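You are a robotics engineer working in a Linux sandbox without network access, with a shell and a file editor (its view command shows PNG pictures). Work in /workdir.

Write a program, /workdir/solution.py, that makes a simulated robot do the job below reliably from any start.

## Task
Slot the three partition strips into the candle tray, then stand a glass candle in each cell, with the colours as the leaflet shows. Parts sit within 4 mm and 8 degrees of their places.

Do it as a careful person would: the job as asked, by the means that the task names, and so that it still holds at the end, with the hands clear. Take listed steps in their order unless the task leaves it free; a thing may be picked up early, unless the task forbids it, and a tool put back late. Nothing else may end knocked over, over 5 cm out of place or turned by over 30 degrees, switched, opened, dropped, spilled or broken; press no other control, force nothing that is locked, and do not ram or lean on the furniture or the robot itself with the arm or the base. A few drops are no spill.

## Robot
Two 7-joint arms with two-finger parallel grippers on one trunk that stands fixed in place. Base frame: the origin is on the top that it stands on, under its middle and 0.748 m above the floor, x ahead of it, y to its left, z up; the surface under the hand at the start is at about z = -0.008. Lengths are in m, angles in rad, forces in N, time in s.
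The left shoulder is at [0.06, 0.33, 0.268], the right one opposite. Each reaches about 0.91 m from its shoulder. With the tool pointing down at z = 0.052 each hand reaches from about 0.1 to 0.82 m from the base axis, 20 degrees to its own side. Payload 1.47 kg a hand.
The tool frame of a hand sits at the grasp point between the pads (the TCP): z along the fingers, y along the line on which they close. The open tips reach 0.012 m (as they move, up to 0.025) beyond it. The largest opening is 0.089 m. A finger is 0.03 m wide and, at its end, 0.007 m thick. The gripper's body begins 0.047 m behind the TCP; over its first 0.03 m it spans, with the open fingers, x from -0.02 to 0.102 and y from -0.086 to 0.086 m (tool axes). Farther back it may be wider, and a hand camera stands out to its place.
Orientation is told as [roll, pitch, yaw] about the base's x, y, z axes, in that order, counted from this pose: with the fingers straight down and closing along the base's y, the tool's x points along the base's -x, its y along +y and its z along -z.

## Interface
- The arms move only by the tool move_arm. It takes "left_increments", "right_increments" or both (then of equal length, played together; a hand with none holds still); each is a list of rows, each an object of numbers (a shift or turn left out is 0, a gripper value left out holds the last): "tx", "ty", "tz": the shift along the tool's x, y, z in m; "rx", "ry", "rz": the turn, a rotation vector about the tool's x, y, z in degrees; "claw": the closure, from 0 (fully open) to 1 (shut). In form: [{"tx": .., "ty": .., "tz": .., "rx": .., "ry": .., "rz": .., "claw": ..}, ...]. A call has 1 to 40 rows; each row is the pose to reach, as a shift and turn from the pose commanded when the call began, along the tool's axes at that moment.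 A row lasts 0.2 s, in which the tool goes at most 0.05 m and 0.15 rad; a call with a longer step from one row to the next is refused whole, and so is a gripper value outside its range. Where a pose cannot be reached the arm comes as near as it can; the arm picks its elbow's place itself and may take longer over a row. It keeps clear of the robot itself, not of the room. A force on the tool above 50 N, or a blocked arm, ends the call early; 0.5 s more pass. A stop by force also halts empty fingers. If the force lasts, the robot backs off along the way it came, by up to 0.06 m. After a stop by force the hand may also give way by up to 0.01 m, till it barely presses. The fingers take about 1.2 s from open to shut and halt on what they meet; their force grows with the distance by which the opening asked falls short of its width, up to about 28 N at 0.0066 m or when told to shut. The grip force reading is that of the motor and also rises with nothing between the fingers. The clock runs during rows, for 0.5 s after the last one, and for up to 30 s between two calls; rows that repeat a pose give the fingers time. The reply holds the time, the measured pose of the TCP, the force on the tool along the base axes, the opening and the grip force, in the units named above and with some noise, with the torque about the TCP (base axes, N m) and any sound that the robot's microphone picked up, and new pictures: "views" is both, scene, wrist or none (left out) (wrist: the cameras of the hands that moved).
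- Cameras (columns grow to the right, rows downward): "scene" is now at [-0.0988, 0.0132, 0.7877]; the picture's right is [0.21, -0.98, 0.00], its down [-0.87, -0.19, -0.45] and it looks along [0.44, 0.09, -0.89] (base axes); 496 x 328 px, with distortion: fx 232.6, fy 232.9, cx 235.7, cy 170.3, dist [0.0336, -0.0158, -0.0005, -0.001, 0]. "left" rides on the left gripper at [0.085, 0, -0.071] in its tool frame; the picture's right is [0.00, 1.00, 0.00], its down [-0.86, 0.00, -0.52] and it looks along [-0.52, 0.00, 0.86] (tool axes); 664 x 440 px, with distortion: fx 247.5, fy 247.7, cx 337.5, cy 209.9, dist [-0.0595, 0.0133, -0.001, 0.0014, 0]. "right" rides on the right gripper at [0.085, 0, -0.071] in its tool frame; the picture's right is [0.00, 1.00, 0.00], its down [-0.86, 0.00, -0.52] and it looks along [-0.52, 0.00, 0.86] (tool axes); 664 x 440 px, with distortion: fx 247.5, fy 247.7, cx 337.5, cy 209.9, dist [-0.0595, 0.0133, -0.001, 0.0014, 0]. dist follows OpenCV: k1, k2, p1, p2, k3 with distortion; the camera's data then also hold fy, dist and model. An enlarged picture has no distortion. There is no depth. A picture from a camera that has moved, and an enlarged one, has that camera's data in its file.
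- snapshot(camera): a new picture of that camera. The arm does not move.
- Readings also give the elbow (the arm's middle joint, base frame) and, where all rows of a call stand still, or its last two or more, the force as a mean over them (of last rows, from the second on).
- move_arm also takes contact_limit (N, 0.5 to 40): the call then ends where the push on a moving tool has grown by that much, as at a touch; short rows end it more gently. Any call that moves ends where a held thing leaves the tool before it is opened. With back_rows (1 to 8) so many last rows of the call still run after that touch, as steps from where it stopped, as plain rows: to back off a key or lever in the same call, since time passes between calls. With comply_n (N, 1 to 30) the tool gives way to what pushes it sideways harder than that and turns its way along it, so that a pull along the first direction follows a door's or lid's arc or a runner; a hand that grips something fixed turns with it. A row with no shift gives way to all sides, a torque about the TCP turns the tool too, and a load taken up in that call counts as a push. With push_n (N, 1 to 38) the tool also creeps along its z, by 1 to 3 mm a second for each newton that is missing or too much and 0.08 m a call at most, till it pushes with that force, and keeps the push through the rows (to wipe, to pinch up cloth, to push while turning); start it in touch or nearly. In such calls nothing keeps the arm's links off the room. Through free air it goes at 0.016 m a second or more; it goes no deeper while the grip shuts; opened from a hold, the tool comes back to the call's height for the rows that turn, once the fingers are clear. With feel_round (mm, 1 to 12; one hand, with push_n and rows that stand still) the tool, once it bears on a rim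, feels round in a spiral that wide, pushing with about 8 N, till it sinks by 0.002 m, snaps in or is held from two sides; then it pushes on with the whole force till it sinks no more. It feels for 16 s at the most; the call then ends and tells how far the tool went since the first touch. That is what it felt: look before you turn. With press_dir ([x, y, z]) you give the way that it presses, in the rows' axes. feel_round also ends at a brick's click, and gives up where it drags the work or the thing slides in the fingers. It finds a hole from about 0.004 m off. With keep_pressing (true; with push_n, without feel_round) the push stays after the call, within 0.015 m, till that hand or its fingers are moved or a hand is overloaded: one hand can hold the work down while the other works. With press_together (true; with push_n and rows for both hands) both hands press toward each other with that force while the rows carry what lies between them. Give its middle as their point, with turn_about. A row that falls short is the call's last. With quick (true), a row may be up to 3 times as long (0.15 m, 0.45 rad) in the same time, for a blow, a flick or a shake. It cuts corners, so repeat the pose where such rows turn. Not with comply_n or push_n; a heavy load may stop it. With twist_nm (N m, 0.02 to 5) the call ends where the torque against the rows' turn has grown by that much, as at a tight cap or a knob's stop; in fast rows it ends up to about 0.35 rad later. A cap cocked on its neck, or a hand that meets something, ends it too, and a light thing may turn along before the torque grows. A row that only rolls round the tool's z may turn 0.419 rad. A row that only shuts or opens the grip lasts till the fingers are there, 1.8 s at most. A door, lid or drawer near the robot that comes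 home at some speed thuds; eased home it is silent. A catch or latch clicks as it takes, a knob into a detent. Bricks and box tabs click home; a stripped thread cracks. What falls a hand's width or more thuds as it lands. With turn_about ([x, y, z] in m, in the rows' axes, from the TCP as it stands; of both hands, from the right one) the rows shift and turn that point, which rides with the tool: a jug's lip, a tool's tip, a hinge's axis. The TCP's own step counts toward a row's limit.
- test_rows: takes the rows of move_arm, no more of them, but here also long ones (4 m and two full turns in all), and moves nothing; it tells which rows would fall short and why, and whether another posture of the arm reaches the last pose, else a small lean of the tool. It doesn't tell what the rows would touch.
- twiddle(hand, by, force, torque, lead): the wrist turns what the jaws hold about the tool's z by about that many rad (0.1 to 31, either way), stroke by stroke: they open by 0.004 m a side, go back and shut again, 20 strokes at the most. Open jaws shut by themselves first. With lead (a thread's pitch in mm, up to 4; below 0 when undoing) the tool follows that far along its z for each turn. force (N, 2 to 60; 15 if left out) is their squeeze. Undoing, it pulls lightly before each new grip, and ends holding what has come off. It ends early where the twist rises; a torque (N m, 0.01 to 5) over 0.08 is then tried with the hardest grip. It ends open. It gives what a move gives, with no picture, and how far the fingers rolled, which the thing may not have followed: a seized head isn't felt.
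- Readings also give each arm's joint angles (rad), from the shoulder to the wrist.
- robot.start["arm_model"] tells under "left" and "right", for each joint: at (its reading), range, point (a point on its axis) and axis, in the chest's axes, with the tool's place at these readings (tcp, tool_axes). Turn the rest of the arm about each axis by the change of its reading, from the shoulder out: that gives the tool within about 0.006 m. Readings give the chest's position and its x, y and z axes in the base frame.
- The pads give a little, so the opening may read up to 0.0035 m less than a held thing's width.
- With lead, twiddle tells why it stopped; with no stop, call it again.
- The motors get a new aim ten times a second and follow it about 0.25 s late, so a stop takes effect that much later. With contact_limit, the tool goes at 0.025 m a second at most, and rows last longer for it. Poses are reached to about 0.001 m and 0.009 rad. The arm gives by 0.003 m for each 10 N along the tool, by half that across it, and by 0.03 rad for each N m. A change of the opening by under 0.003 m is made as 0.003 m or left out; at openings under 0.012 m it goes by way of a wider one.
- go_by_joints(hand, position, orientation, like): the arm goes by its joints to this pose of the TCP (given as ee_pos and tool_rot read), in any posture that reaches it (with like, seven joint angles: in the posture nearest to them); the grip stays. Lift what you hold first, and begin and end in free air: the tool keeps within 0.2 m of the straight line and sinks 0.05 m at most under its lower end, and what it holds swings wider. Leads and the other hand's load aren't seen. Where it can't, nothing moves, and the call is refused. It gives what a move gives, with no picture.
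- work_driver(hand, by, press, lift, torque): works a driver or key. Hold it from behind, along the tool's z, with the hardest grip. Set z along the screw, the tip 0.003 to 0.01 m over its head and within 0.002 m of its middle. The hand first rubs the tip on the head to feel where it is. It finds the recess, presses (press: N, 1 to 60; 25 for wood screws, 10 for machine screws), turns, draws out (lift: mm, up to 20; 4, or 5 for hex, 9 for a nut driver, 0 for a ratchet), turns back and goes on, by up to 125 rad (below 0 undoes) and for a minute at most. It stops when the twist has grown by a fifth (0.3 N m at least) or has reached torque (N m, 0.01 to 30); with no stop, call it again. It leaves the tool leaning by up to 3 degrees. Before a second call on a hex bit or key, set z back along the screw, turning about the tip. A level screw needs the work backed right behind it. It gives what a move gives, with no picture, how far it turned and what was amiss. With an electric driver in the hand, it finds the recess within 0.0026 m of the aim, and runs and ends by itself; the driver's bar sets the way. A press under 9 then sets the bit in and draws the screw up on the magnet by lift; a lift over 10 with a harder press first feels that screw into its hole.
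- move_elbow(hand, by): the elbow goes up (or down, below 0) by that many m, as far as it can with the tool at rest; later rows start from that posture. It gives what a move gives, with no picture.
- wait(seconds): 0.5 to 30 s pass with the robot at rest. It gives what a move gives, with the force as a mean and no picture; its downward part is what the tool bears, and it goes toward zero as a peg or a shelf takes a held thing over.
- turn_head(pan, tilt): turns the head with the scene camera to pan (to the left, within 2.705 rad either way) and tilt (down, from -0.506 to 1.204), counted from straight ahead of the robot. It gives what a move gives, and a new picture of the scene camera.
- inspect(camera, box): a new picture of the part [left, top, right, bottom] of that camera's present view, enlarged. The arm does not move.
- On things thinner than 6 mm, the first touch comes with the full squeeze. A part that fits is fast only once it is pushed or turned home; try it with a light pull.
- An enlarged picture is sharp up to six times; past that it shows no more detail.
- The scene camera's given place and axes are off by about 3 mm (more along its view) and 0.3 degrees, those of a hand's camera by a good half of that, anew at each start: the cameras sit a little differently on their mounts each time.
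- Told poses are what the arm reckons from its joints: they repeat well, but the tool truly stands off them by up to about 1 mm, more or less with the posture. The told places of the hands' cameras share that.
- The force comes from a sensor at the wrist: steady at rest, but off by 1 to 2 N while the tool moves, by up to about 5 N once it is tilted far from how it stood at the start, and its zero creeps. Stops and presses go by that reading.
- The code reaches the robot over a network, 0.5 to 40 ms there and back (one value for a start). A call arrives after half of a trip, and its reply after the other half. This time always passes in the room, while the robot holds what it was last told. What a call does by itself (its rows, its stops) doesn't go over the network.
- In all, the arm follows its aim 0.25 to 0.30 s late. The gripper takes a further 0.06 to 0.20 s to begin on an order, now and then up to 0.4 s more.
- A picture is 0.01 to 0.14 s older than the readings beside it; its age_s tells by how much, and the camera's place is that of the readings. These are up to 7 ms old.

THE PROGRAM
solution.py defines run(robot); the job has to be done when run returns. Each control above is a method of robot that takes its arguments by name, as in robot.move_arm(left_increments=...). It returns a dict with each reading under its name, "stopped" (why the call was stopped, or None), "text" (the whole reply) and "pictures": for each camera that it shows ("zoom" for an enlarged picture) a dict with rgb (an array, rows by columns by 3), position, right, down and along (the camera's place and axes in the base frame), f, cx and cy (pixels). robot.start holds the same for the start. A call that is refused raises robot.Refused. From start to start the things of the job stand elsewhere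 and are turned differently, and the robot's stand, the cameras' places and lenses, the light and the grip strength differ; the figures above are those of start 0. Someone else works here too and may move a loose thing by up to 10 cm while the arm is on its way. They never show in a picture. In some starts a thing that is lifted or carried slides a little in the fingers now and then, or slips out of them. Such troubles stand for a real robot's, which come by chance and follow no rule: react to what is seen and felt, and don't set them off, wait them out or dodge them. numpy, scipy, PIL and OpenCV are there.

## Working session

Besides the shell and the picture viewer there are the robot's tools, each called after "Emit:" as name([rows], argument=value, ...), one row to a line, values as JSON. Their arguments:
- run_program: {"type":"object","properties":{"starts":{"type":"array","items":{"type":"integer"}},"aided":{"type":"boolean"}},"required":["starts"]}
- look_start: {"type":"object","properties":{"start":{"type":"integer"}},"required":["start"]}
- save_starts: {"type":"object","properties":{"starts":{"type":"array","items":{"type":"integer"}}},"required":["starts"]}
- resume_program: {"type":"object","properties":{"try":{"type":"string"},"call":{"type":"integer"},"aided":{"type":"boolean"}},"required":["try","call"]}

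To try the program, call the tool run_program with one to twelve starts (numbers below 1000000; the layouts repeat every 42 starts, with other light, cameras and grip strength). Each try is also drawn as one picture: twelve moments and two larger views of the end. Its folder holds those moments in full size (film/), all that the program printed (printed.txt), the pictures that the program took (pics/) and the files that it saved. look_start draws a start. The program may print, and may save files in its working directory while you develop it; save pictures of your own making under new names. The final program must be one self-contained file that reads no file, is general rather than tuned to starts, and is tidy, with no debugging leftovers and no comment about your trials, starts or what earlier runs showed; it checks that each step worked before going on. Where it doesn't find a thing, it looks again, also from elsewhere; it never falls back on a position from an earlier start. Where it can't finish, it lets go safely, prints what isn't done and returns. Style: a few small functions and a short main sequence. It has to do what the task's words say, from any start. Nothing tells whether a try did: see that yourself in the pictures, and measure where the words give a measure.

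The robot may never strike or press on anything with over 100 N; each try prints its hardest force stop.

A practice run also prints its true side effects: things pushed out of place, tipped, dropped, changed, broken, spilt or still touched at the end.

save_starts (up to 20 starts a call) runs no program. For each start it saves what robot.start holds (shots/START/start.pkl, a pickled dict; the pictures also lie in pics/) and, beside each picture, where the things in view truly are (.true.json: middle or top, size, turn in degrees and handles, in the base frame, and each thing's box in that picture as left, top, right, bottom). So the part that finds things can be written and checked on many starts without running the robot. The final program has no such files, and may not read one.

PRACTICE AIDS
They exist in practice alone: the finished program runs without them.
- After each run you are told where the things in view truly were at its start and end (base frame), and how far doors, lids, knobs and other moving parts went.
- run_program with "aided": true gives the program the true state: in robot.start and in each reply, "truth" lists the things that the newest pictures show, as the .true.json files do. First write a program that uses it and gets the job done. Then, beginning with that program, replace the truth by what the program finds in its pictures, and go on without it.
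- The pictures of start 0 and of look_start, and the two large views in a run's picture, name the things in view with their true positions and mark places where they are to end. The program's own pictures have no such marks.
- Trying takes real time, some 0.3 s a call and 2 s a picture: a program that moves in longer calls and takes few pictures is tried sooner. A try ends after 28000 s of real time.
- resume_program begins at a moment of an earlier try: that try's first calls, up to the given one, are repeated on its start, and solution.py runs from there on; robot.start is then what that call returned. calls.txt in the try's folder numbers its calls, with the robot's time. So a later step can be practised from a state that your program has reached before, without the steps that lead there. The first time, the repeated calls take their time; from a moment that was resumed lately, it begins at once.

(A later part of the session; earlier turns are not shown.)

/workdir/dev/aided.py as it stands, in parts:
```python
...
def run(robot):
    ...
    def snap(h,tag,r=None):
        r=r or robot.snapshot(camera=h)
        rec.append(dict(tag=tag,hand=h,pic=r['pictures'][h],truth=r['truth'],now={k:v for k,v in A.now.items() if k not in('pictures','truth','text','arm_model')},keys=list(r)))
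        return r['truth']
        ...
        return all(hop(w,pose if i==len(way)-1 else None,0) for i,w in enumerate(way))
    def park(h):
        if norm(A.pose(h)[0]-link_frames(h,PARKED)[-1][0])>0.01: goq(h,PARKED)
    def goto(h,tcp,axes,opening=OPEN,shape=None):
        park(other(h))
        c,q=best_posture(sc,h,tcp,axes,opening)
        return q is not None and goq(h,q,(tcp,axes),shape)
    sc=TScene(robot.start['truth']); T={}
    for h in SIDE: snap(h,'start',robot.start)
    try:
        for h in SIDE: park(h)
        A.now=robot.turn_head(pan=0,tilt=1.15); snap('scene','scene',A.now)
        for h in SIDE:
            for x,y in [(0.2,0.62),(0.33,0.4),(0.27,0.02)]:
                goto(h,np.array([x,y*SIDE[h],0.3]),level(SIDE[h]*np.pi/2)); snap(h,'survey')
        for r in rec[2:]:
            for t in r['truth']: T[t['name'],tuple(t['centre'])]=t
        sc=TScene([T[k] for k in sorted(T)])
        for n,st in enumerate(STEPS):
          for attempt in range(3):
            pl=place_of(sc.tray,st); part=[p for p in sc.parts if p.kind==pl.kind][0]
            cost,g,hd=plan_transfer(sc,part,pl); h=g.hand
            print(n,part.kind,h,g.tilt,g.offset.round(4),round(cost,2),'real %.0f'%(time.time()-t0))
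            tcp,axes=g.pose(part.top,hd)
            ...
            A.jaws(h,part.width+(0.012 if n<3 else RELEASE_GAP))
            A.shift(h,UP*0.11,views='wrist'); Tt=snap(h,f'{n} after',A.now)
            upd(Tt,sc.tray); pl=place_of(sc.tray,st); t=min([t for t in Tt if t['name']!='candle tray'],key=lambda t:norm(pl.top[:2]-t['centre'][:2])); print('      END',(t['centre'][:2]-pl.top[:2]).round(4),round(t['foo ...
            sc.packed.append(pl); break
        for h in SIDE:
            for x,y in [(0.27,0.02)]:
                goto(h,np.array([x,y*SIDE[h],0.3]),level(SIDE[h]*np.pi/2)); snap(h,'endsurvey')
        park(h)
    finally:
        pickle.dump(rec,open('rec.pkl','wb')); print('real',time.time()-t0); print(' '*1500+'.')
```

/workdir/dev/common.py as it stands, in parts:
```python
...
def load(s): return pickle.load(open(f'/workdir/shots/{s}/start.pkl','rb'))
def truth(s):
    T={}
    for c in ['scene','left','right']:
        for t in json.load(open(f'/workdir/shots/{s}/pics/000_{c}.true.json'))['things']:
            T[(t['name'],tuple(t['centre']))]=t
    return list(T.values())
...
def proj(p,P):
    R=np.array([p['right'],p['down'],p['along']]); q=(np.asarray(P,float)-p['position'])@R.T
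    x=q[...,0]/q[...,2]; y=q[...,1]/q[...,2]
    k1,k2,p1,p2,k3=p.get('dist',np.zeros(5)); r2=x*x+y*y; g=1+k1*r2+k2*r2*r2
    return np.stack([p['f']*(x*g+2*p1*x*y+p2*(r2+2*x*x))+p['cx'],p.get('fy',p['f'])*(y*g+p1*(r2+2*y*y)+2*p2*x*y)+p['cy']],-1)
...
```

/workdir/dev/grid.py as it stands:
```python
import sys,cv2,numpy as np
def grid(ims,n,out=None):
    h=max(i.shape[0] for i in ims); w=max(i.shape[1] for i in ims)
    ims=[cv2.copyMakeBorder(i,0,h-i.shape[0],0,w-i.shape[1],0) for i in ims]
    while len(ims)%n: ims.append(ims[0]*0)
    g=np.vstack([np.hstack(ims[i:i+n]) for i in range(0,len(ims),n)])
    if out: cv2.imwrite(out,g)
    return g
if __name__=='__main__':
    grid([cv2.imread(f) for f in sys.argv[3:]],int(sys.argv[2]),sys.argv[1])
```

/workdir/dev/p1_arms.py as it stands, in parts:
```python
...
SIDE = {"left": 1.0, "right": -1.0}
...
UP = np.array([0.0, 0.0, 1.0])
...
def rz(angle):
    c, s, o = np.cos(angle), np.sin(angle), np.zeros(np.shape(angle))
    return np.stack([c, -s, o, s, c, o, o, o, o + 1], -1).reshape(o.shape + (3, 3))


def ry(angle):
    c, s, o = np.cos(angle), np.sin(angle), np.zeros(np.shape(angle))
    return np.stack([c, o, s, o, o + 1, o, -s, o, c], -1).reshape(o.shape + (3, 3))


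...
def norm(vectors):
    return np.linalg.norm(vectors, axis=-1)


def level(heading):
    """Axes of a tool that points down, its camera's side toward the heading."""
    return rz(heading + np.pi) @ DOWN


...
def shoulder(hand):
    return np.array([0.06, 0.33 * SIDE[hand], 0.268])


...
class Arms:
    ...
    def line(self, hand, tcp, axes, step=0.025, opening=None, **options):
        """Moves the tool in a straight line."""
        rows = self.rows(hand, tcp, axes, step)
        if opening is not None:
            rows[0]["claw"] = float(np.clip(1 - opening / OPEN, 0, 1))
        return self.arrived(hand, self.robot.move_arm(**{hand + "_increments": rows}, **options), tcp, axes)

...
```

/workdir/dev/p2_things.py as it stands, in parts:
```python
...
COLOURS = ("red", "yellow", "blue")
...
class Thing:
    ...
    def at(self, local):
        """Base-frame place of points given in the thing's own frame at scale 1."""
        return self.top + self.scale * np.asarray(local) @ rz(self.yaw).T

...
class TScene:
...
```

Emit:
run_program(starts=[1,3,7,8,15,16,18,12], aided=true)

```text
start 1: the program ran to its end; ended at 375 s after 244 calls; force stops 0; side effects: none; picture: runs/009_start1/film.png
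truly, at the start (base frame, m): candle tray middle [0.213, 0.169, 0.014], turned -17.0 degrees; long partition strip middle [0.295, 0.393, 0.024], turned -92.0 degrees; short partition strip middle [0.215, 0.396, 0.024], turned -92.0 degrees; short partition strip middle [0.255, 0.395, 0.024], turned -92.0 degrees; glass candle middle [0.142, -0.07, 0.029], turned -2.0 degrees; glass candle middle [0.229, -0.031, 0.029], turned -163.0 degrees; glass candle middle [0.335, -0.155, 0.029], turned 36.0 degrees; glass candle middle [0.097, -0.223, 0.029], turned -22.0 degrees; glass candle middle [0.315, 0.02, 0.029], turned 167.0 degrees; glass candle middle [0.375, 0.128, 0.029], turned -102.0 degrees; leaflet middle [0.59, 0.167, 0.126], turned -108.0 degrees; partition strip carton middle [0.672, -0.353, 0.067], turned -88.0 degrees
truly, at the end (base frame, m): candle tray middle [0.213, 0.169, 0.014], turned -17.0 degrees; long partition strip middle [0.214, 0.169, 0.022], turned 163.0 degrees; short partition strip middle [0.187, 0.177, 0.022], turned -107.0 degrees; short partition strip middle [0.241, 0.163, 0.044], turned 73.0 degrees; glass candle middle [0.222, 0.198, 0.033], turned 39.0 degrees; glass candle middle [0.274, 0.18, 0.033], turned 139.0 degrees; glass candle middle [0.208, 0.144, 0.033], turned 89.0 degrees; glass candle middle [0.167, 0.213, 0.033], turned -99.0 degrees; glass candle middle [0.258, 0.128, 0.033], turned -136.0 degrees; glass candle middle [0.152, 0.159, 0.033], turned 166.0 degrees; partition strip carton middle [0.672, -0.353, 0.067], turned -88.0 degrees
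0.2, 0.2, -0.2] 0.0479 stopped in row 6 (right hand): the force on the tool changed by as much as was asked; the  
      held seat [0.005  0.0003 0.042 ] 0 [-0.001, 0.067]
      END [ 0.0002 -0.0007] 0.004 0
8 red right 0.0 [0.005  0.     0.0075] 0.84 real 313
   grip 322.5 r [0.3124, 0.0161, 0.0708] [0.3, 0.2, 0.2] 0.0479  
   lift 324.9 r [0.3119, 0.0163, 0.1808] [0.3, 0.1, -1.5] 0.0479  
      held lift [ 0.0043 -0.      0.0418] 0 [0.105, 0.173]
      held hover [0.005  0.0004 0.0412] 0 [0.108, 0.177]
      held low [0.0046 0.0003 0.0416] 0 [0.055, 0.124]
   in 330.9 r [0.2602, 0.1239, 0.0994] [0.7, 0.8, 0.2] 0.0479 stopped in row 12 (right hand): the force on the tool changed by as much as was asked; the 
   seat 0.0245 332.3 r [0.2605, 0.1244, 0.099] [0.7, 0.7, 0.5] 0.0479 stopped in row 5 (right hand): the force on the tool changed by as much as was asked; the  
      held seat [ 0.0044 -0.0005  0.042 ] 0 [0.023, 0.091]
      END [0.     0.0018] 0.004 0
real 368.35336661338806
                                                                                                                                                                                                                                                                                                                                                                                                                                                                                                                                                                                                                                                                                                                                                                                                                                                                                                                                                                                                                                                                                                                                                                                                                                                                                                                                                                                                                                                          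                                                                                                  .

start 3: the program ran to its end; ended at 342 s after 229 calls; force stops 0; side effects: none; picture: runs/009_start3/film.png
truly, at the start (base frame, m): candle tray middle [0.265, 0.018, 0.016], turned -94.0 degrees; long partition strip middle [0.285, 0.217, 0.025], turned -88.0 degrees; short partition strip middle [0.21, 0.214, 0.025], turned -88.0 degrees; short partition strip middle [0.247, 0.216, 0.025], turned -88.0 degrees; glass candle middle [0.005, -0.101, 0.03], turned -3.0 degrees; glass candle middle [0.401, -0.105, 0.03], turned 113.0 degrees; glass candle middle [0.146, -0.226, 0.03], turned 81.0 degrees; glass candle middle [0.381, -0.19, 0.03], turned 41.0 degrees; glass candle middle [0.114, 0.091, 0.03], turned -108.0 degrees; glass candle middle [0.27, -0.144, 0.03], turned -165.0 degrees; leaflet middle [0.584, -0.045, 0.14], turned -79.0 degrees
truly, at the end (base frame, m): candle tray middle [0.265, 0.019, 0.015], turned -94.0 degrees; long partition strip middle [0.265, 0.019, 0.023], turned -94.0 degrees; short partition strip middle [0.267, 0.045, 0.023], turned 176.0 degrees; short partition strip middle [0.264, -0.007, 0.023], turned -4.0 degrees; glass candle middle [0.294, 0.07, 0.033], turned -172.0 degrees; glass candle middle [0.243, 0.072, 0.033], turned -131.0 degrees; glass candle middle [0.288, -0.036, 0.033], turned 2.0 degrees; glass candle middle [0.239, 0.021, 0.033], turned -68.0 degrees; glass candle middle [0.291, 0.018, 0.033], turned -100.0 degrees; glass candle middle [0.236, -0.031, 0.033], turned 116.0 degrees; partition strip carton middle [0.719, -0.499, 0.07], turned -84.0 degrees
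-0.1, -1.0] 0.0443  
   seat -0.0000 290.3 l [0.2396, 0.0759, 0.0727] [-0.2, 0.3, 0.2] 0.0443 stopped in row 7 (left hand): the force on the tool changed by as much as was asked; the c 
      held seat [ 0.0052 -0.      0.0397] 0 [0.001, 0.065]
      END [ 0.0002 -0.0005] 0.003 0
8 red left 0.0 [-0.0047  0.      0.008 ] 1.28 real 302
   grip 302.4 l [0.2725, -0.1475, 0.0691] [0.0, 0.2, 0.4] 0.0443  
   lift 304.7 l [0.2726, -0.1481, 0.1789] [0.0, 0.2, -1.3] 0.0443  
      held lift [-0.0049  0.0002  0.0399] 0 [0.108, 0.171]
      held hover [-0.005  -0.0006  0.0396] 0 [0.111, 0.175]
      held low [-0.005  -0.0004  0.0399] 0 [0.058, 0.122]
   in 311.9 l [0.232, -0.0339, 0.0767] [-0.1, 0.0, -1.2] 0.0443  
   seat -0.0001 313.8 l [0.2322, -0.0342, 0.0726] [-0.1, 0.0, 0.2] 0.0443 stopped in row 7 (left hand): the force on the tool changed by as much as was asked; the c 
      held seat [-0.005  -0.0001  0.0396] 0 [0.001, 0.065]
      END [ 0.0005 -0.0001] 0.003 0
real 347.0061299800873
                                                                                                                                                                                                                                                                                                                                                                                                                                                                                                                                                                                                                                                                                                                                                                                                                                                                                                                                                                                                                                                                                                                                                                                                                                                                                                                                                                                                                                                          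                                                                                                  .

start 7: the program crashed; ended at 241 s after 170 calls; force stops 0; side effects: cross strip is still touched; picture: runs/009_start7/film.png
truly, at the start (base frame, m): candle tray middle [0.216, -0.343, 0.014], turned 83.0 degrees; long partition strip middle [0.108, -0.545, 0.024], turned 85.0 degrees; short partition strip middle [0.183, -0.551, 0.024], turned 85.0 degrees; short partition strip middle [0.146, -0.548, 0.024], turned 85.0 degrees; glass candle middle [0.105, 0.029, 0.028], turned 167.0 degrees; glass candle middle [0.263, -0.113, 0.028], turned 59.0 degrees; glass candle middle [0.068, -0.219, 0.028], turned -33.0 degrees; glass candle middle [0.346, 0.024, 0.028], turned 104.0 degrees; glass candle middle [0.28, -0.205, 0.028], turned 178.0 degrees; glass candle middle [0.366, -0.13, 0.028], turned -60.0 degrees
truly, at the end (base frame, m): candle tray middle [0.195, -0.331, 0.014], turned 82.0 degrees; long partition strip middle [0.184, -0.328, 0.021], turned -66.0 degrees; short partition strip middle [0.2, -0.309, 0.044], turned 175.0 degrees; short partition strip middle [0.193, -0.358, 0.041], turned 172.0 degrees; glass candle middle [0.212, -0.335, 0.048], turned 103.0 degrees; glass candle middle [0.224, -0.281, 0.036], turned 165.0 degrees; glass candle middle [0.188, -0.437, 0.041], turned 39.0 degrees; glass candle middle [0.349, -0.378, 0.019], turned -104.0 degrees; glass candle middle [0.28, -0.205, 0.028], turned 178.0 degrees; glass candle middle [0.366, -0.13, 0.028], turned -60.0 degrees; leaflet middle [-0.177, -0.296, 0.139], turned 91.0 degrees
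: 57 N', 'stops so far: 4']
   seat 0.0470 238.0 l [0.2496, -0.3403, 0.1189] [1.7, 0.0, 0.9] 0.0452 stopped in row 4 (left hand): the force on the tool changed by as much as was asked; the c ['hardest press of base, trunk or arm so far: 57 N', 'stops so far: 4']
      held seat [0.0094 0.0008 0.0339] 46 [0.039, 0.13]
   MOVED tray 0.0209 {'name': 'candle tray', 'centre': [0.195, -0.331, 0.014], 'size': [0.17, 0.118, 0.036], 'yaw': 82.0, 'tilt': 0, 'foot_top_z': [-0.004, 0.032]} 240.7
      END [-0.0088 -0.0004] 0.015 78
real 279.8367671966553
                                                                                                                                                                                                                                                                                                                                                                                                                                                                                                                                                                                                                                                                                                                                                                                                                                                                                                                                                                                                                                                                                                                                                                                                                                                                                                                                                                                                                                                                                                                                                            .
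Traceback (most recent call last):
  File "solution.py", line 431, in run
    cost,g,hd=plan_transfer(sc,part,pl); h=g.hand
                                           ^^^^^^
AttributeError: 'NoneType' object has no attribute 'hand'

start 8: the program ran to its end; ended at 328 s after 223 calls; force stops 0; side effects: none; picture: runs/009_start8/film.png
truly, at the start (base frame, m): candle tray middle [0.229, -0.227, 0.017], turned 175.0 degrees; long partition strip middle [0.279, 0.021, 0.027], turned -83.0 degrees; short partition strip middle [0.198, 0.012, 0.027], turned -83.0 degrees; short partition strip middle [0.239, 0.017, 0.027], turned -83.0 degrees; glass candle middle [0.443, -0.569, 0.032], turned 66.0 degrees; glass candle middle [0.393, -0.315, 0.032], turned -113.0 degrees; glass candle middle [0.285, -0.566, 0.032], turned 172.0 degrees; glass candle middle [0.132, -0.452, 0.032], turned -55.0 degrees; glass candle middle [0.343, -0.075, 0.032], turned -67.0 degrees; glass candle middle [0.264, -0.383, 0.032], turned -51.0 degrees; leaflet middle [0.582, -0.248, 0.123], turned -88.0 degrees
truly, at the end (base frame, m): candle tray middle [0.229, -0.231, 0.017], turned 175.0 degrees; long partition strip middle [0.229, -0.231, 0.025], turned -5.0 degrees; short partition strip middle [0.257, -0.233, 0.025], turned -95.0 degrees; short partition strip middle [0.201, -0.226, 0.048], turned -94.0 degrees; glass candle middle [0.289, -0.207, 0.036], turned 121.0 degrees; glass candle middle [0.231, -0.203, 0.036], turned 167.0 degrees; glass candle middle [0.169, -0.254, 0.036], turned 153.0 degrees; glass candle middle [0.282, -0.264, 0.036], turned 31.0 degrees; glass candle middle [0.175, -0.197, 0.036], turned -60.0 degrees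; glass candle middle [0.225, -0.26, 0.036], turned -57.0 degrees; partition strip carton middle [0.76, -0.663, 0.071], turned -79.0 degrees; leaflet middle [0.582, -0.248, 0.123], turned -88.0 degrees
.0817] [-0.1, -0.2, -1.2] 0.0484  
   seat -0.0001 257.1 r [0.2918, -0.2042, 0.0778] [0.4, 0.2, 0.0] 0.0484 stopped in row 6 (right hand): the force on the tool changed by as much as was asked; the  
      held seat [-0.0039  0.0003  0.0418] 0 [0.002, 0.071]
      END [0.0013 0.0008] 0.004 0
8 red left 0.0 [0.0051 0.     0.0074] 0.75 real 288
   grip 285.2 l [0.3406, -0.0706, 0.0742] [0.2, -0.1, -0.1] 0.0484  
   lift 287.5 l [0.3404, -0.071, 0.1845] [0.1, -0.3, -2.3] 0.0484  
      held lift [0.0043 0.0006 0.0415] 0 [0.108, 0.177]
      held hover [0.0041 0.001  0.0418] 0 [0.111, 0.181]
      held low [0.0039 0.0007 0.0421] 0 [0.058, 0.128]
   in 293.9 l [0.1722, -0.1951, 0.0852] [-0.4, 2.0, 4.3] 0.0484  
   seat 0.0080 295.2 l [0.1721, -0.1948, 0.0859] [0.0, 1.0, 0.3] 0.0484 stopped in row 4 (left hand): the force on the tool changed by as much as was asked; the c 
      held seat [ 0.0043 -0.0002  0.0419] 0 [0.009, 0.079]
      END [-0.0003  0.001 ] 0.004 0
real 351.1044661998749
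                                                                                                                                                                                                                                                                                                                                                                                                                                                                                                                                                                                                                                                                                                                                                                                                                                                                                                                                                                                                                                                                                                                                                                                                                                                                                                                                                                                                                                                                                                                                                            .

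start 15: the program ran to its end; ended at 172 s after 123 calls; force stops 0; side effects: none; picture: runs/009_start15/film.png
truly, at the start (base frame, m): candle tray middle [0.205, 0.137, 0.009], turned 65.0 degrees; long partition strip middle [0.259, 0.422, 0.018], turned -85.0 degrees; short partition strip middle [0.182, 0.414, 0.018], turned -85.0 degrees; short partition strip middle [0.22, 0.418, 0.018], turned -85.0 degrees; glass candle middle [0.154, -0.074, 0.023], turned 115.0 degrees; glass candle middle [0.372, 0.327, 0.023], turned 94.0 degrees; glass candle middle [0.236, -0.073, 0.023], turned -58.0 degrees; glass candle middle [0.371, 0.188, 0.023], turned 98.0 degrees; glass candle middle [0.087, -0.2, 0.023], turned 148.0 degrees; glass candle middle [0.34, -0.19, 0.023], turned -41.0 degrees; leaflet middle [0.562, 0.14, 0.132], turned -82.0 degrees; partition strip carton middle [0.726, -0.273, 0.064], turned -81.0 degrees
truly, at the end (base frame, m): candle tray middle [0.205, 0.137, 0.009], turned 65.0 degrees; long partition strip middle [0.205, 0.137, 0.016], turned 65.0 degrees; short partition strip middle [0.194, 0.112, 0.016], turned 155.0 degrees; short partition strip middle [0.216, 0.161, 0.016], turned -25.0 degrees; glass candle middle [0.157, -0.075, 0.023], turned 116.0 degrees; glass candle middle [0.372, 0.327, 0.023], turned 94.0 degrees; glass candle middle [0.236, -0.073, 0.023], turned -58.0 degrees; glass candle middle [0.371, 0.188, 0.023], turned 98.0 degrees; glass candle middle [0.087, -0.2, 0.023], turned 148.0 degrees; glass candle middle [0.34, -0.19, 0.023], turned -41.0 degrees
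 r [0.2227, 0.3892, 0.1553] [-0.1, 0.0, 0.1] 0.0027  
      held lift [ 0.0289 -0.0002  0.0263] 0 [0.107, 0.151]
      held hover [0.0289 0.0001 0.0261] 0 [0.104, 0.148]
      held low [ 0.0292 -0.0007  0.0258] 0 [0.05, 0.095]
   in 141.2 r [0.2419, 0.1492, 0.0466] [-0.1, -0.2, 0.1] 0.0027  
   seat 0.0002 143.7 r [0.2419, 0.1496, 0.0426] [-0.2, -0.5, 0.9] 0.0027 stopped in row 10 (right hand): the force on the tool changed by as much as was asked; the 
      held seat [ 0.0283 -0.0006  0.0266] 0 [-0.006, 0.038]
      END [-0.0003 -0.0002] 0.004 0
3 yellow right 0.0 [-0.0048  0.      0.0078] 0.08 real 154
   grip 157.2 r [0.1576, -0.0708, 0.0639] [-0.3, -0.1, 0.6] 0.0464  
   lift 158.7 r [0.1579, -0.0711, 0.1395] [0.1, -0.1, -0.1] 0.0194 stopped in row 6 (right hand): the held thing left the tool; the commanded pose is now the 
      held lift [-0.0034  0.0021  0.1165] 0 [-0.01, 0.056]
LOST
   wait 161.3 r [0.158, -0.0711, 0.1395] [0.0, -0.2, 0.0] 0.0  
[]
[]
real 174.8207812309265
                                                                                                                                                                                                                                                                                                                                                                                                                                                                                                                                                                                                                                                                                                                                                                                                                                                                                                                                                                                                                                                                                                                                                                                                                                                                                                                                                                                                                                                          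                                                                                                  .

start 16: the program ran to its end; ended at 337 s after 227 calls; force stops 0; side effects: none; picture: runs/009_start16/film.png
truly, at the start (base frame, m): candle tray middle [0.071, 0.179, 0.013], turned 170.0 degrees; long partition strip middle [0.295, 0.26, 0.022], turned -86.0 degrees; short partition strip middle [0.218, 0.255, 0.022], turned -86.0 degrees; short partition strip middle [0.256, 0.258, 0.022], turned -86.0 degrees; glass candle middle [0.394, -0.215, 0.027], turned 160.0 degrees; glass candle middle [0.553, -0.258, 0.027], turned 95.0 degrees; glass candle middle [0.261, -0.247, 0.027], turned 20.0 degrees; glass candle middle [0.343, -0.319, 0.027], turned -86.0 degrees; glass candle middle [0.226, -0.142, 0.027], turned 123.0 degrees; glass candle middle [0.382, -0.011, 0.027], turned -51.0 degrees; leaflet middle [0.603, 0.049, 0.127], turned -83.0 degrees
truly, at the end (base frame, m): candle tray middle [0.069, 0.18, 0.013], turned 170.0 degrees; long partition strip middle [0.068, 0.18, 0.02], turned -10.0 degrees; short partition strip middle [0.095, 0.175, 0.02], turned -100.0 degrees; short partition strip middle [0.042, 0.185, 0.02], turned 80.0 degrees; glass candle middle [0.072, 0.207, 0.031], turned 16.0 degrees; glass candle middle [0.126, 0.197, 0.031], turned -155.0 degrees; glass candle middle [0.063, 0.153, 0.031], turned 55.0 degrees; glass candle middle [0.01, 0.163, 0.031], turned 83.0 degrees; glass candle middle [0.117, 0.145, 0.031], turned 83.0 degrees; glass candle middle [0.02, 0.216, 0.031], turned -165.0 degrees; partition strip carton middle [0.745, -0.445, 0.061], turned -82.0 degrees
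0752] [0.3, -0.2, -1.5] 0.0456  
   seat 0.0001 270.3 r [0.1305, 0.1996, 0.0716] [0.1, -0.2, 0.0] 0.0456 stopped in row 8 (right hand): the force on the tool changed by as much as was asked; the  
      held seat [-0.0052 -0.0005  0.0406] 0 [-0.002, 0.064]
      END [-0.0002 -0.    ] 0.004 0
8 red right -0.25 [0.0011 0.     0.0073] 3.03 real 301
   grip 286.2 r [0.3819, -0.012, 0.0675] [0.6, 0.0, 0.0] 0.0459  
   lift 288.5 r [0.3818, -0.0121, 0.1774] [0.5, 0.0, -1.8] 0.0459  
      held lift [ 0.0011 -0.0004  0.0404] 0 [0.104, 0.17]
      held hover [0.0006 0.0008 0.0405] 0 [0.108, 0.174]
      held low [0.0011 0.0016 0.0409] 0 [0.054, 0.12]
   in 297.1 r [0.0203, 0.2167, 0.0751] [0.3, -0.3, -0.9] 0.0459  
   seat 0.0003 299.0 r [0.0203, 0.2171, 0.0713] [0.4, -0.1, 0.5] 0.0459 stopped in row 7 (right hand): the force on the tool changed by as much as was asked; the  
      held seat [0.0007 0.0009 0.0403] 0 [-0.002, 0.064]
      END [-0.0011  0.0005] 0.004 0
real 357.73247385025024
                                                                                                                                                                                                                                                                                                                                                                                                                                                                                                                                                                                                                                                                                                                                                                                                                                                                                                                                                                                                                                                                                                                                                                                                                                                                                                                                                                                                                                                          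                                                                                                  .

start 18: the program ran to its end; ended at 338 s after 224 calls; force stops 0; side effects: none; picture: runs/009_start18/film.png
truly, at the start (base frame, m): candle tray middle [0.357, -0.137, 0.018], turned 93.0 degrees; long partition strip middle [0.308, 0.081, 0.028], turned -83.0 degrees; short partition strip middle [0.224, 0.071, 0.028], turned -83.0 degrees; short partition strip middle [0.266, 0.076, 0.028], turned -83.0 degrees; glass candle middle [0.322, -0.342, 0.034], turned 105.0 degrees; glass candle middle [0.156, -0.156, 0.034], turned 100.0 degrees; glass candle middle [0.424, -0.366, 0.034], turned 81.0 degrees; glass candle middle [0.401, -0.282, 0.034], turned -68.0 degrees; glass candle middle [0.246, -0.499, 0.034], turned -38.0 degrees; leaflet middle [0.594, -0.128, 0.125], turned -97.0 degrees
truly, at the end (base frame, m): candle tray middle [0.358, -0.137, 0.018], turned 93.0 degrees; long partition strip middle [0.357, -0.138, 0.026], turned 93.0 degrees; short partition strip middle [0.359, -0.167, 0.026], turned -177.0 degrees; short partition strip middle [0.358, -0.108, 0.051], turned 4.0 degrees; glass candle middle [0.385, -0.076, 0.038], turned 168.0 degrees; glass candle middle [0.328, -0.139, 0.038], turned 118.0 degrees; glass candle middle [0.391, -0.194, 0.038], turned -21.0 degrees; glass candle middle [0.332, -0.198, 0.038], turned 67.0 degrees; glass candle middle [0.389, -0.136, 0.038], turned -49.0 degrees; glass candle middle [0.325, -0.08, 0.038], turned 70.0 degrees; partition strip carton middle [0.79, -0.601, 0.064], turned -79.0 degrees
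8] [0.7, -0.4, -1.2] 0.0513  
   seat 0.0002 265.4 r [0.3944, -0.1976, 0.0813] [0.2, -0.3, -1.6] 0.0513 stopped in row 7 (right hand): the force on the tool changed by as much as was asked; the  
      held seat [0.0049 0.0004 0.0433] 0 [0.002, 0.074]
      END [0.0005 0.0003] 0.005 0
8 red right 0.0 [-0.0053  0.      0.007 ] 0.64 real 281
   grip 281.2 r [0.327, -0.3435, 0.0775] [0.2, 0.0, 0.7] 0.0507  
   lift 283.6 r [0.3273, -0.3432, 0.1876] [0.5, 0.1, -1.4] 0.0507  
      held lift [-0.0054  0.0002  0.0436] 0 [0.107, 0.18]
      held hover [-0.005  -0.0002  0.0441] 0 [0.111, 0.183]
      held low [-0.0056  0.0006  0.0439] 0 [0.058, 0.13]
   in 293.0 r [0.3877, -0.0727, 0.0855] [0.2, 0.2, -1.7] 0.0507  
   seat 0.0007 294.9 r [0.3879, -0.0727, 0.0818] [0.6, 0.0, -1.4] 0.0507 stopped in row 7 (right hand): the force on the tool changed by as much as was asked; the  
      held seat [-0.0058 -0.      0.0438] 0 [0.002, 0.074]
      END [0.0007 0.0007] 0.005 0
real 344.0616362094879
                                                                                                                                                                                                                                                                                                                                                                                                                                                                                                                                                                                                                                                                                                                                                                                                                                                                                                                                                                                                                                                                                                                                                                                                                                                                                                                                                                                                                                                          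                                                                                                  .

start 12: the program ran to its end; ended at 335 s after 228 calls; force stops 0; side effects: none; picture: runs/009_start12/film.png
truly, at the start (base frame, m): candle tray middle [0.271, 0.035, 0.015], turned -166.0 degrees; long partition strip middle [0.209, 0.212, 0.026], turned -85.0 degrees; short partition strip middle [0.126, 0.205, 0.026], turned -85.0 degrees; short partition strip middle [0.167, 0.208, 0.026], turned -85.0 degrees; glass candle middle [0.265, -0.128, 0.031], turned 47.0 degrees; glass candle middle [0.183, -0.123, 0.031], turned 164.0 degrees; glass candle middle [0.333, -0.257, 0.031], turned -174.0 degrees; glass candle middle [0.052, -0.141, 0.031], turned 146.0 degrees; glass candle middle [0.153, -0.239, 0.031], turned -127.0 degrees; glass candle middle [0.256, -0.308, 0.031], turned -160.0 degrees; leaflet middle [0.526, -0.09, 0.126], turned -85.0 degrees; partition strip carton middle [0.667, -0.488, 0.062], turned -81.0 degrees
truly, at the end (base frame, m): candle tray middle [0.271, 0.036, 0.015], turned -166.0 degrees; long partition strip middle [0.271, 0.036, 0.023], turned -166.0 degrees; short partition strip middle [0.299, 0.041, 0.046], turned 104.0 degrees; short partition strip middle [0.244, 0.029, 0.023], turned -76.0 degrees; glass candle middle [0.265, 0.063, 0.035], turned 55.0 degrees; glass candle middle [0.223, -0.006, 0.035], turned -122.0 degrees; glass candle middle [0.319, 0.077, 0.035], turned 121.0 degrees; glass candle middle [0.334, 0.022, 0.035], turned 114.0 degrees; glass candle middle [0.279, 0.007, 0.035], turned 113.0 degrees; glass candle middle [0.208, 0.048, 0.035], turned -101.0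 degrees; partition strip carton middle [0.667, -0.488, 0.062], turned -81.0 degrees
 tool changed by as much as was asked; the 
   seat 0.0251 261.6 r [0.3217, 0.0817, 0.1022] [0.0, -0.8, 1.1] 0.0491 stopped in row 3 (right hand): the force on the tool changed by as much as was asked; the  
      held seat [-0.0054  0.0001  0.0432] 0 [0.024, 0.094]
      END [-0.0002 -0.0002] 0.004 0
8 red left 0.0 [0.0051 0.     0.0073] 0.84 real 284
   grip 292.0 l [0.2562, -0.3028, 0.0733] [0.4, 0.0, 0.7] 0.0491  
   lift 294.4 l [0.2561, -0.303, 0.1837] [0.6, 0.1, -1.5] 0.0491  
      held lift [0.005  0.0001 0.0427] 0 [0.106, 0.176]
      held hover [0.0039 0.001  0.0431] 0 [0.109, 0.179]
      held low [0.0043 0.0003 0.0428] 0 [0.056, 0.126]
   in 303.4 l [0.2048, 0.0518, 0.0815] [0.4, -0.5, -1.2] 0.0491  
   seat 0.0008 305.1 l [0.2051, 0.0512, 0.0779] [0.0, 0.1, 0.3] 0.0491 stopped in row 6 (left hand): the force on the tool changed by as much as was asked; the c 
      held seat [0.005  0.0007 0.0429] 0 [0.0, 0.07]
      END [-0.0011 -0.0018] 0.004 0
real 344.8757743835449
                                                                                                                                                                                                                                                                                                                                                                                                                                                                                                                                                                                                                                                                                                                                                                                                                                                                                                                                                                                                                                                                                                                                                                                                                                                                                                                                                                     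                                                                                                                                                                                       .
```

```bash
cd /workdir; for s in 1:2 8:2 18:2 12:1; do echo == $s; grep -A9 "^${s#*:} short" runs/009_start${s%:*}/printed.txt | cut -c1-90; done; echo == 7; head -16 runs/009_start7/printed.txt | cut -c1-330; grep -h "MOVED\|FAIL\|NOGO\|NOREACH" runs/009_start{1,3,8,15,16,18,12}/printed.txt | cut -c1-200
```

```text
== 1:2
2 short left 0.0 [0.026 0.    0.004] 0.82 real 112
   grip 133.4 l [0.2558, 0.4207, 0.0509] [0.3, 0.3, 0.0] 0.0032  
   lift 135.8 l [0.2558, 0.421, 0.1613] [0.1, 0.3, -0.4] 0.0028  
      held lift [ 0.026  -0.0001  0.0273] 0 [0.111, 0.157]
      held hover [ 0.0254 -0.0006  0.0301] 4 [0.102, 0.155]
      held low [ 0.0251 -0.0001  0.0306] 4 [0.049, 0.102]
   in 145.6 l [0.2325, 0.137, 0.0823] [0.2, 0.0, 0.0] 0.0028 stopped in row 8 (left hand):
   seat 0.0329 147.4 l [0.2326, 0.1366, 0.0818] [-0.2, 0.3, 1.7] 0.0028 stopped in row 6 (
      held seat [ 0.0255 -0.0001  0.0308] 4 [0.024, 0.079]
      END [0.0005 0.0021] 0.013 15
== 8:2
2 short left 0.0 [0.0264 0.     0.0038] 0.04 real 107
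   grip 113.5 l [0.236, 0.0431, 0.0549] [0.1, -0.2, 0.2] 0.0032  
   lift 115.9 l [0.2358, 0.0431, 0.1656] [-0.1, -0.2, -0.6] 0.0032  
      held lift [0.0273 0.0001 0.0276] 0 [0.114, 0.161]
      held hover [0.0274 0.0006 0.028 ] 0 [0.11, 0.158]
      held low [0.0268 0.0004 0.0283] 0 [0.058, 0.105]
   in 121.7 l [0.2031, -0.1992, 0.0777] [0.3, 0.0, -0.2] 0.0032 stopped in row 12 (left ha
   seat 0.0190 125.2 l [0.2034, -0.1988, 0.0709] [0.1, 0.7, 1.3] 0.0032 stopped in row 15 
      held seat [0.0274 0.001  0.0219] 10 [0.016, 0.082]
   MOVED tray 0.003 {'name': 'candle tray', 'centre': [0.229, -0.23, 0.017], 'size': [0.18
== 18:2
2 short left 0.0 [0.0276 0.     0.0034] 0.04 real 94
   grip 107.8 l [0.2629, 0.1033, 0.056] [-0.1, 0.1, 0.0] 0.0033  
   lift 110.3 l [0.2631, 0.1037, 0.1667] [0.1, 0.0, -0.2] 0.0033  
      held lift [0.0269 0.0004 0.0277] 0 [0.114, 0.163]
      held hover [0.0265 0.0006 0.0271] 0 [0.112, 0.161]
      held low [0.0267 0.0009 0.0278] 0 [0.059, 0.108]
   in 116.7 l [0.3279, -0.1092, 0.089] [-0.1, 0.7, 1.6] 0.0033 stopped in row 8 (left hand
   seat 0.0350 118.5 l [0.3279, -0.1095, 0.089] [0.2, 0.7, 1.8] 0.0033 stopped in row 6 (l
      held seat [0.0261 0.0009 0.028 ] 1 [0.036, 0.087]
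      END [ 0.0015 -0.0004] 0.013 16
== 12:1
1 short right 0.0 [-0.0266  0.      0.0038] 0.22 real 70
   grip 81.8 r [0.1283, 0.1781, 0.0529] [0.2, -0.1, 0.1] 0.0032  
   lift 84.2 r [0.1283, 0.1781, 0.1627] [0.1, -0.1, 0.0] 0.0032  
      held lift [-0.027  -0.0001  0.0277] 0 [0.112, 0.159]
      held hover [-0.0265 -0.0009  0.0312] 4 [0.102, 0.158]
      held low [-0.0265  0.0002  0.0308] 4 [0.048, 0.105]
   in 92.8 r [0.2924, 0.0688, 0.0848] [-0.1, -1.0, 2.2] 0.0032 stopped in row 9 (right han
   seat 0.0337 94.6 r [0.2924, 0.0683, 0.0846] [-0.3, 0.0, 1.1] 0.0032 stopped in row 7 (r
      held seat [-0.0261  0.0003  0.0316] 5 [0.024, 0.082]
      END [ 0.0005 -0.0019] 0.013 15
== 7
0 long right 0.5 [0.0067 0.     0.0029] 3.8 real 35
   grip 53.2 r [0.1074, -0.5516, 0.0486] [1.9, 0.0, 0.5] 0.0027  
   lift 55.6 r [0.1071, -0.5515, 0.1577] [0.7, 0.0, 0.2] 0.0027  
      held lift [ 0.0065 -0.0007  0.0247] 0 [0.111, 0.155]
   HOP FAIL [ 0.052 -1.445 -0.291  3.103 -0.333  1.443  0.981] -> [ 0.61 -0.95 -0.05  2.98 -0.42  1.47  2.4 ] 61.6 r [0.2112, -0.3742, 0.1551] [0.3, -0.1, 0.1] 0.0027 stopped (right hand): the arm was blocked (upper arm on something outside); the commanded  ['the right upper arm leant on something, up to 46 N', 'hardest press of
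NOGO2
   HOP FAIL [ 0.052 -1.445 -0.291  3.103 -0.333  1.443  0.981] -> [-0.74 -1.   -0.02  3.01  0.39  1.46 -2.3 ] 61.6 r [0.2112, -0.3742, 0.1551] [0.3, -0.1, 0.1] 0.0027 stopped (right hand): the arm was blocked (upper arm on something outside); the commanded  ['the right upper arm leant on something, up to 46 N', 'hardest press of
NOGO2
NOGO2
      held low [-0.0011 -0.0022  0.0309] 23 [0.07, 0.172]
   in 64.3 r [0.2103, -0.3741, 0.1568] [0.1, 0.0, -0.2] 0.0027 stopped in row 3 (right hand): the arm was blocked (upper arm on something outside); the c ['the right forearm leant on something, up to 28 N', 'hardest press of base, trunk or arm so far: 49 N', 'stops so far: 3']
   seat 0.1024 65.5 r [0.208, -0.3731, 0.1485] [0.3, 0.0, -0.1] 0.0027 stopped in row 4 (right hand): the arm was blocked (upper arm on something outside); the c ['the right forearm leant on something, up to 34 N', 'hardest press of base, trunk or arm so far: 57 N', 'stops so far: 4']
      held seat [-0.002  -0.0011  0.0305] 22 [0.068, 0.168]
      END [-0.012 -0.009] 0.004 38
1 short right -0.25 [-0.0279  0.      0.0042] 1.24 real 70
   grip 77.7 r [0.1435, -0.5756, 0.0493] [0.5, 0.1, 0.0] 0.0027  ['hardest press of base, trunk or arm so far: 57 N', 'stops so far: 4']
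NOGO
   MOVED yellow 0.0603 {'name': 'glass candle', 'centre': [0.108, 0.151, 0.03], 'size': [0.045, 0.045, 0.064], 'yaw': -109.0, 'tilt': 0, 'foot_top_z': [-0.002, 0.061]} 125.5
   MOVED yellow 0.0283 {'name': 'glass candle', 'centre': [0.104, 0.179, 0.03], 'size': [0.045, 0.045, 0.064], 'yaw': -111.0, 'tilt': 0, 'foot_top_z': [-0.002, 0.061]} 128.2
   MOVED tray 0.003 {'name': 'candle tray', 'centre': [0.229, -0.23, 0.017], 'size': [0.184, 0.128, 0.039], 'yaw': 175.0, 'tilt': 0, 'foot_top_z': [-0.002, 0.036]} 128.5
   HOP FAIL [ 0.356 -0.319 -0.016  2.515 -0.007  0.946 -0.7  ] -> [ 1.43  0.25  0.13  1.87 -0.04  1.03 -2.7 ] 216.5 r [0.3964, -0.2109, 0.1777] [0.1, -0.2, -1.4] 0.0456  
   HOP FAIL [ 0.735 -0.037  0.213  2.194 -0.01   0.984 -1.712] -> [ 1.43  0.25  0.13  1.87 -0.04  1.03 -2.7 ] 218.4 r [0.3228, 0.0306, 0.1909] [0.0, -0.2, -1.7] 0.0456  
   HOP FAIL [ 1.04   0.106  0.215  2.032 -0.028  1.005 -2.203] -> [ 1.43  0.25  0.13  1.87 -0.04  1.03 -2.7 ] 220.4 r [0.2156, 0.1345, 0.1894] [0.1, -0.3, -1.4] 0.0456  
NOGO2
   HOP FAIL [ 1.04   0.106  0.215  2.032 -0.028  1.005 -2.203] -> [ 1.15  0.27  0.43  1.87 -0.13  1.03 -2.9 ] 220.4 r [0.2156, 0.1345, 0.1894] [0.1, -0.3, -1.4] 0.0456  
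   HOP FAIL [ 1.096  0.185  0.325  1.953 -0.084  1.018 -2.548] -> [ 1.15  0.27  0.43  1.87 -0.13  1.03 -2.9 ] 221.8 r [0.1477, 0.1723, 0.1842] [0.1, -0.4, -1.7] 0.0456  
   HOP FAIL [ 1.121  0.225  0.382  1.913 -0.11   1.025 -2.724] -> [ 1.15  0.27  0.43  1.87 -0.13  1.03 -2.9 ] 222.7 r [0.1118, 0.1872, 0.1823] [0.2, -0.3, -1.5] 0.0456  
NOGO2
   HOP FAIL [ 1.358 -0.4   -0.009  2.52  -0.005  1.023  0.094] -> [ 2.07  0.29 -0.58  1.86  0.18  1.04  2.9 ] 227.3 r [0.1355, 0.0041, 0.1985] [0.2, -0.1, -1.5] 0.0456  
   HOP FAIL [ 1.581 -0.054 -0.164  2.194  0.101  1.03   1.482] -> [ 2.07  0.29 -0.58  1.86  0.18  1.04  2.9 ] 230.4 r [0.109, 0.1039, 0.1958] [0.3, -0.2, -1.4] 0.0456  
   HOP FAIL [ 1.754  0.117 -0.297  2.028  0.133  1.033  2.203] -> [ 2.07  0.29 -0.58  1.86  0.18  1.04  2.9 ] 231.9 r [0.0943, 0.1532, 0.1855] [0.4, -0.1, -1.6] 0.0456  
NOGO2
```

```bash
cd /workdir
cat > dev/t_fing.py <<'E'
from common import *
ims=[]
for s in [0,1,6,18,9,24]:
    d=load(s)
    for h in ['left','right']:
        im=d['pictures'][h]['rgb'][235:305,190:480,::-1]; im=np.hstack([im[:,:80],im[:,-70:]]); im=(255*(im/255.)**0.6).astype(np.uint8)
        ims.append(cv2.resize(im,None,fx=3,fy=3,interpolation=cv2.INTER_CUBIC))
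grid(ims,3,'view/a.png')
r=pickle.load(open('runs/009_start18/rec.pkl','rb'))
print(r[3]['keys'])
grid([cv2.resize(x['pic']['rgb'][:,:,::-1],None,fx=.7,fy=.7,interpolation=cv2.INTER_AREA) for x in r if x['tag']=='survey'],3,'view/b.png')
E
python3 dev/t_fing.py; grep -h " seat" runs/009_start{3,16}/printed.txt | grep -v held | cut -c1-16 | tr -d '\n'
```

```text
['stopped', 'text', 'taken', 'truth', 'pictures']
   seat 0.0003 6   seat -0.0003    seat 0.0000 1   seat -0.0001    seat -0.0001    seat -0.0000    seat -0.0005    seat -0.0000    seat -0.0001    seat 0.0002 6   seat 0.0004 9   seat 0.0002 1   seat 0.0005 1   seat 0.0002 1   seat 0.0003 1   seat 0.0003 2   seat 0.0001 2   seat 0.0003 2
```

View /workdir/view/a.png

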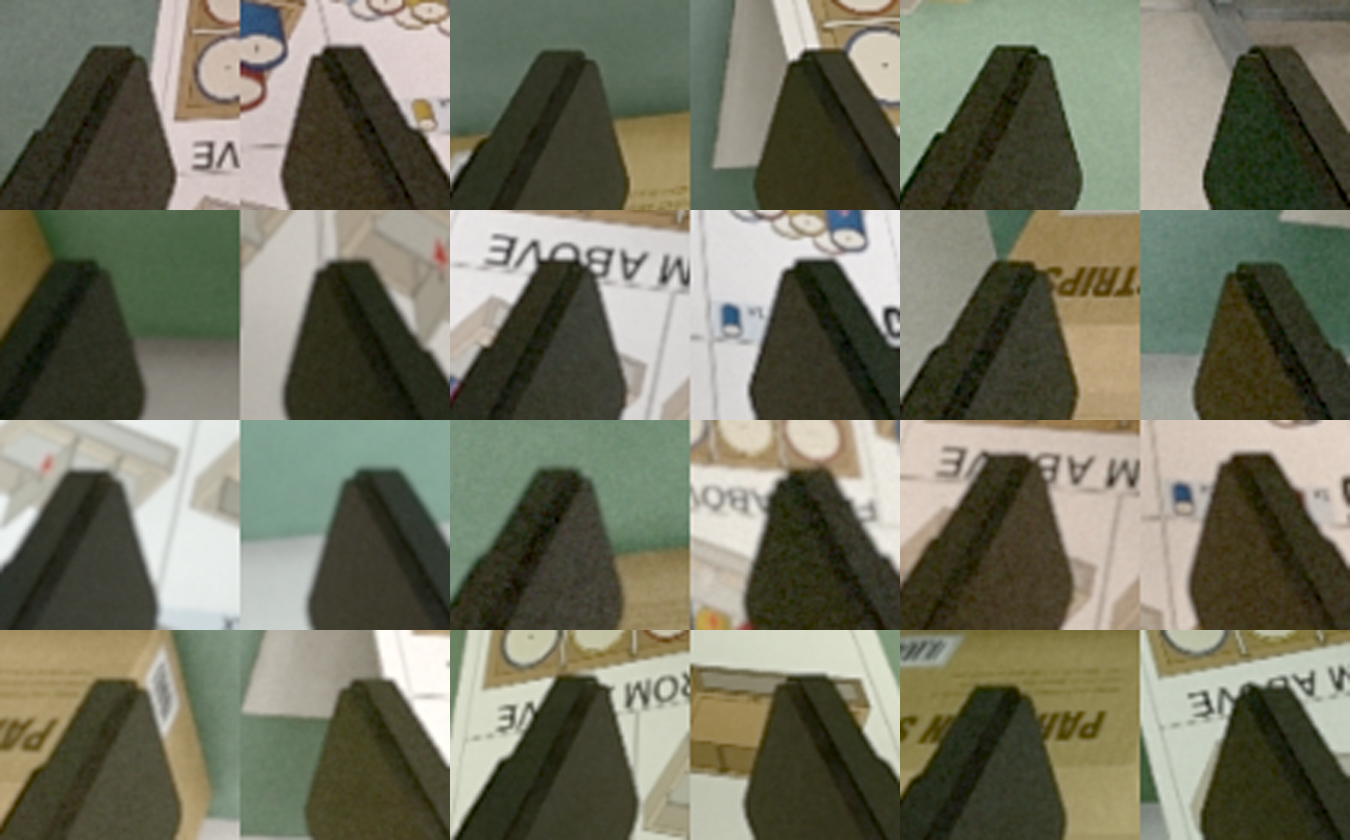

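View /workdir/view/b.png

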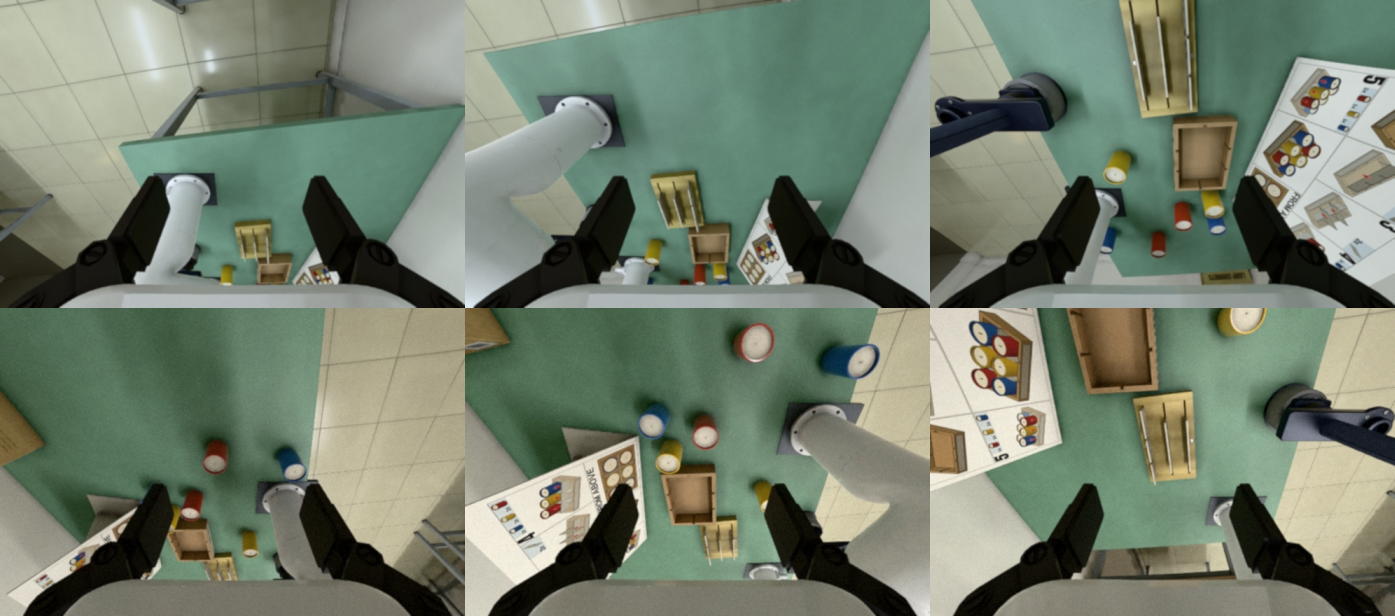

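```bash
cd /workdir; cat > dev/t_col.py <<'E'
from common import *
for f in ['p1_arms','p2_things']: exec(open(f'dev/{f}.py').read())
C={k:[] for k in ['rim','rack','wax','side','table','strip']}
for s in range(30):
    d=load(s); sc=TScene(truth(s))
    for h in ['left','right']:
        p=d['pictures'][h]; im=cv2.GaussianBlur(p['rgb'].astype(np.float32),(0,0),0.6)
        def add(k,P):
            P=np.atleast_2d(P); uv=proj(p,P); ok=(uv[:,0]>3)&(uv[:,0]<660)&(uv[:,1]>3)&(uv[:,1]<240)&((P-p['position'])@p['along']>0.5*norm(P-p['position']))
            if ok.all(): C[k].append(np.median(im[uv[:,1].round().astype(int),uv[:,0].round().astype(int)],0))
        add('rim',sc.tray.at([(x,y*.0584,0) for x in np.linspace(-.08,.08,9) for y in(1,-1)]))
        add('table',sc.tray.at([(x,y*.095,-.038) for x in np.linspace(-.08,.08,9) for y in(1,-1)]))
        for t in sc.parts:
            if t.kind=='long': add('rack',t.at([(x*.094,y,-.032) for y in np.linspace(-.08,0,9) for x in(1,-1)]))
            if t.kind=='short' and abs(((p['position']-t.top)@rz(t.yaw))[1])>0.08: add('strip',t.at([(x,0,-.012) for x in np.linspace(-.04,.04,9)]))
            if t.kind in COLOURS:
                add('wax',t.at([(x,y,-.005) for x in(-.006,.006) for y in(-.006,.006)]))
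                v=(p['position']-t.top)*[1,1,0]
                if norm(v)>.12: add('side',[t.top+v/norm(v)*.024-UP*z for z in(.01,.015,.02)])
im=np.full((700,900,3),255,np.uint8)
for k,col in zip(C,[(0,100,200),(0,180,180),(0,0,0),(200,0,200),(0,160,0),(255,100,0)]):
    a=np.log(np.array(C[k])+8); print(k,len(a),np.percentile(C[k],[0,50,100],axis=0).round().tolist())
    for r,g,b in a: cv2.circle(im,(int(450+(r-g)*250),int(450-(g-b)*200)),2,col,-1)
for t in np.arange(-2,2.1,.5):
    cv2.line(im,(int(450+t*250),0),(int(450+t*250),700),(200,200,200) if t else (0,0,0)); cv2.line(im,(0,int(450-t*200)),(900,int(450-t*200)),(200,200,200) if t else (0,0,0))
cv2.imwrite('view/a.png',im)
E
python3 dev/t_col.py
python3 - <<'E'
s=open('/workdir/dev/aided.py').read()
a=s.index("    try:\n        for h in SIDE: park(h)"); b=s.index("    finally:")
s=s[:a]+'''    try:
        for h in SIDE:
            az=np.arctan2(*(sc.tray.top-shoulder(h))[1::-1])
            for hd,z,tilt in [(-2.3,.06,0),(-1.57,.08,.3),(-.8,.13,0),(0,.3,0),(.8,.06,0),(1.57,.08,.3),(1.57,.08,-.35),(2.3,.13,0)]:
                R=level(az+hd)@ry(tilt)
                if goto(h,sc.tray.top-R@[0.075-0.3*(z+.07),0,z],R):
                    A.now=robot.wait(seconds=0.5); snap(h,'cal')
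'''+s[b:].replace("print(' '*1500+'.')","")
open('/workdir/dev/aidedcal.py','w').write(s)
E
cat dev/p1_arms.py dev/p2_things.py dev/p3_plan.py dev/aidedcal.py > solution.py
```

```text
rim 5 [[158.0, 118.0, 74.0], [167.0, 138.0, 88.0], [221.0, 178.0, 122.0]]
rack 8 [[134.0, 107.0, 43.0], [156.0, 133.0, 73.0], [187.0, 167.0, 122.0]]
wax 126 [[133.0, 109.0, 89.0], [209.0, 203.0, 176.0], [255.0, 255.0, 253.0]]
side 108 [[2.0, 17.0, 0.0], [102.0, 62.0, 19.0], [210.0, 171.0, 155.0]]
table 5 [[65.0, 49.0, 28.0], [98.0, 113.0, 97.0], [152.0, 169.0, 154.0]]
strip 6 [[83.0, 74.0, 58.0], [107.0, 101.0, 84.0], [141.0, 138.0, 119.0]]
```

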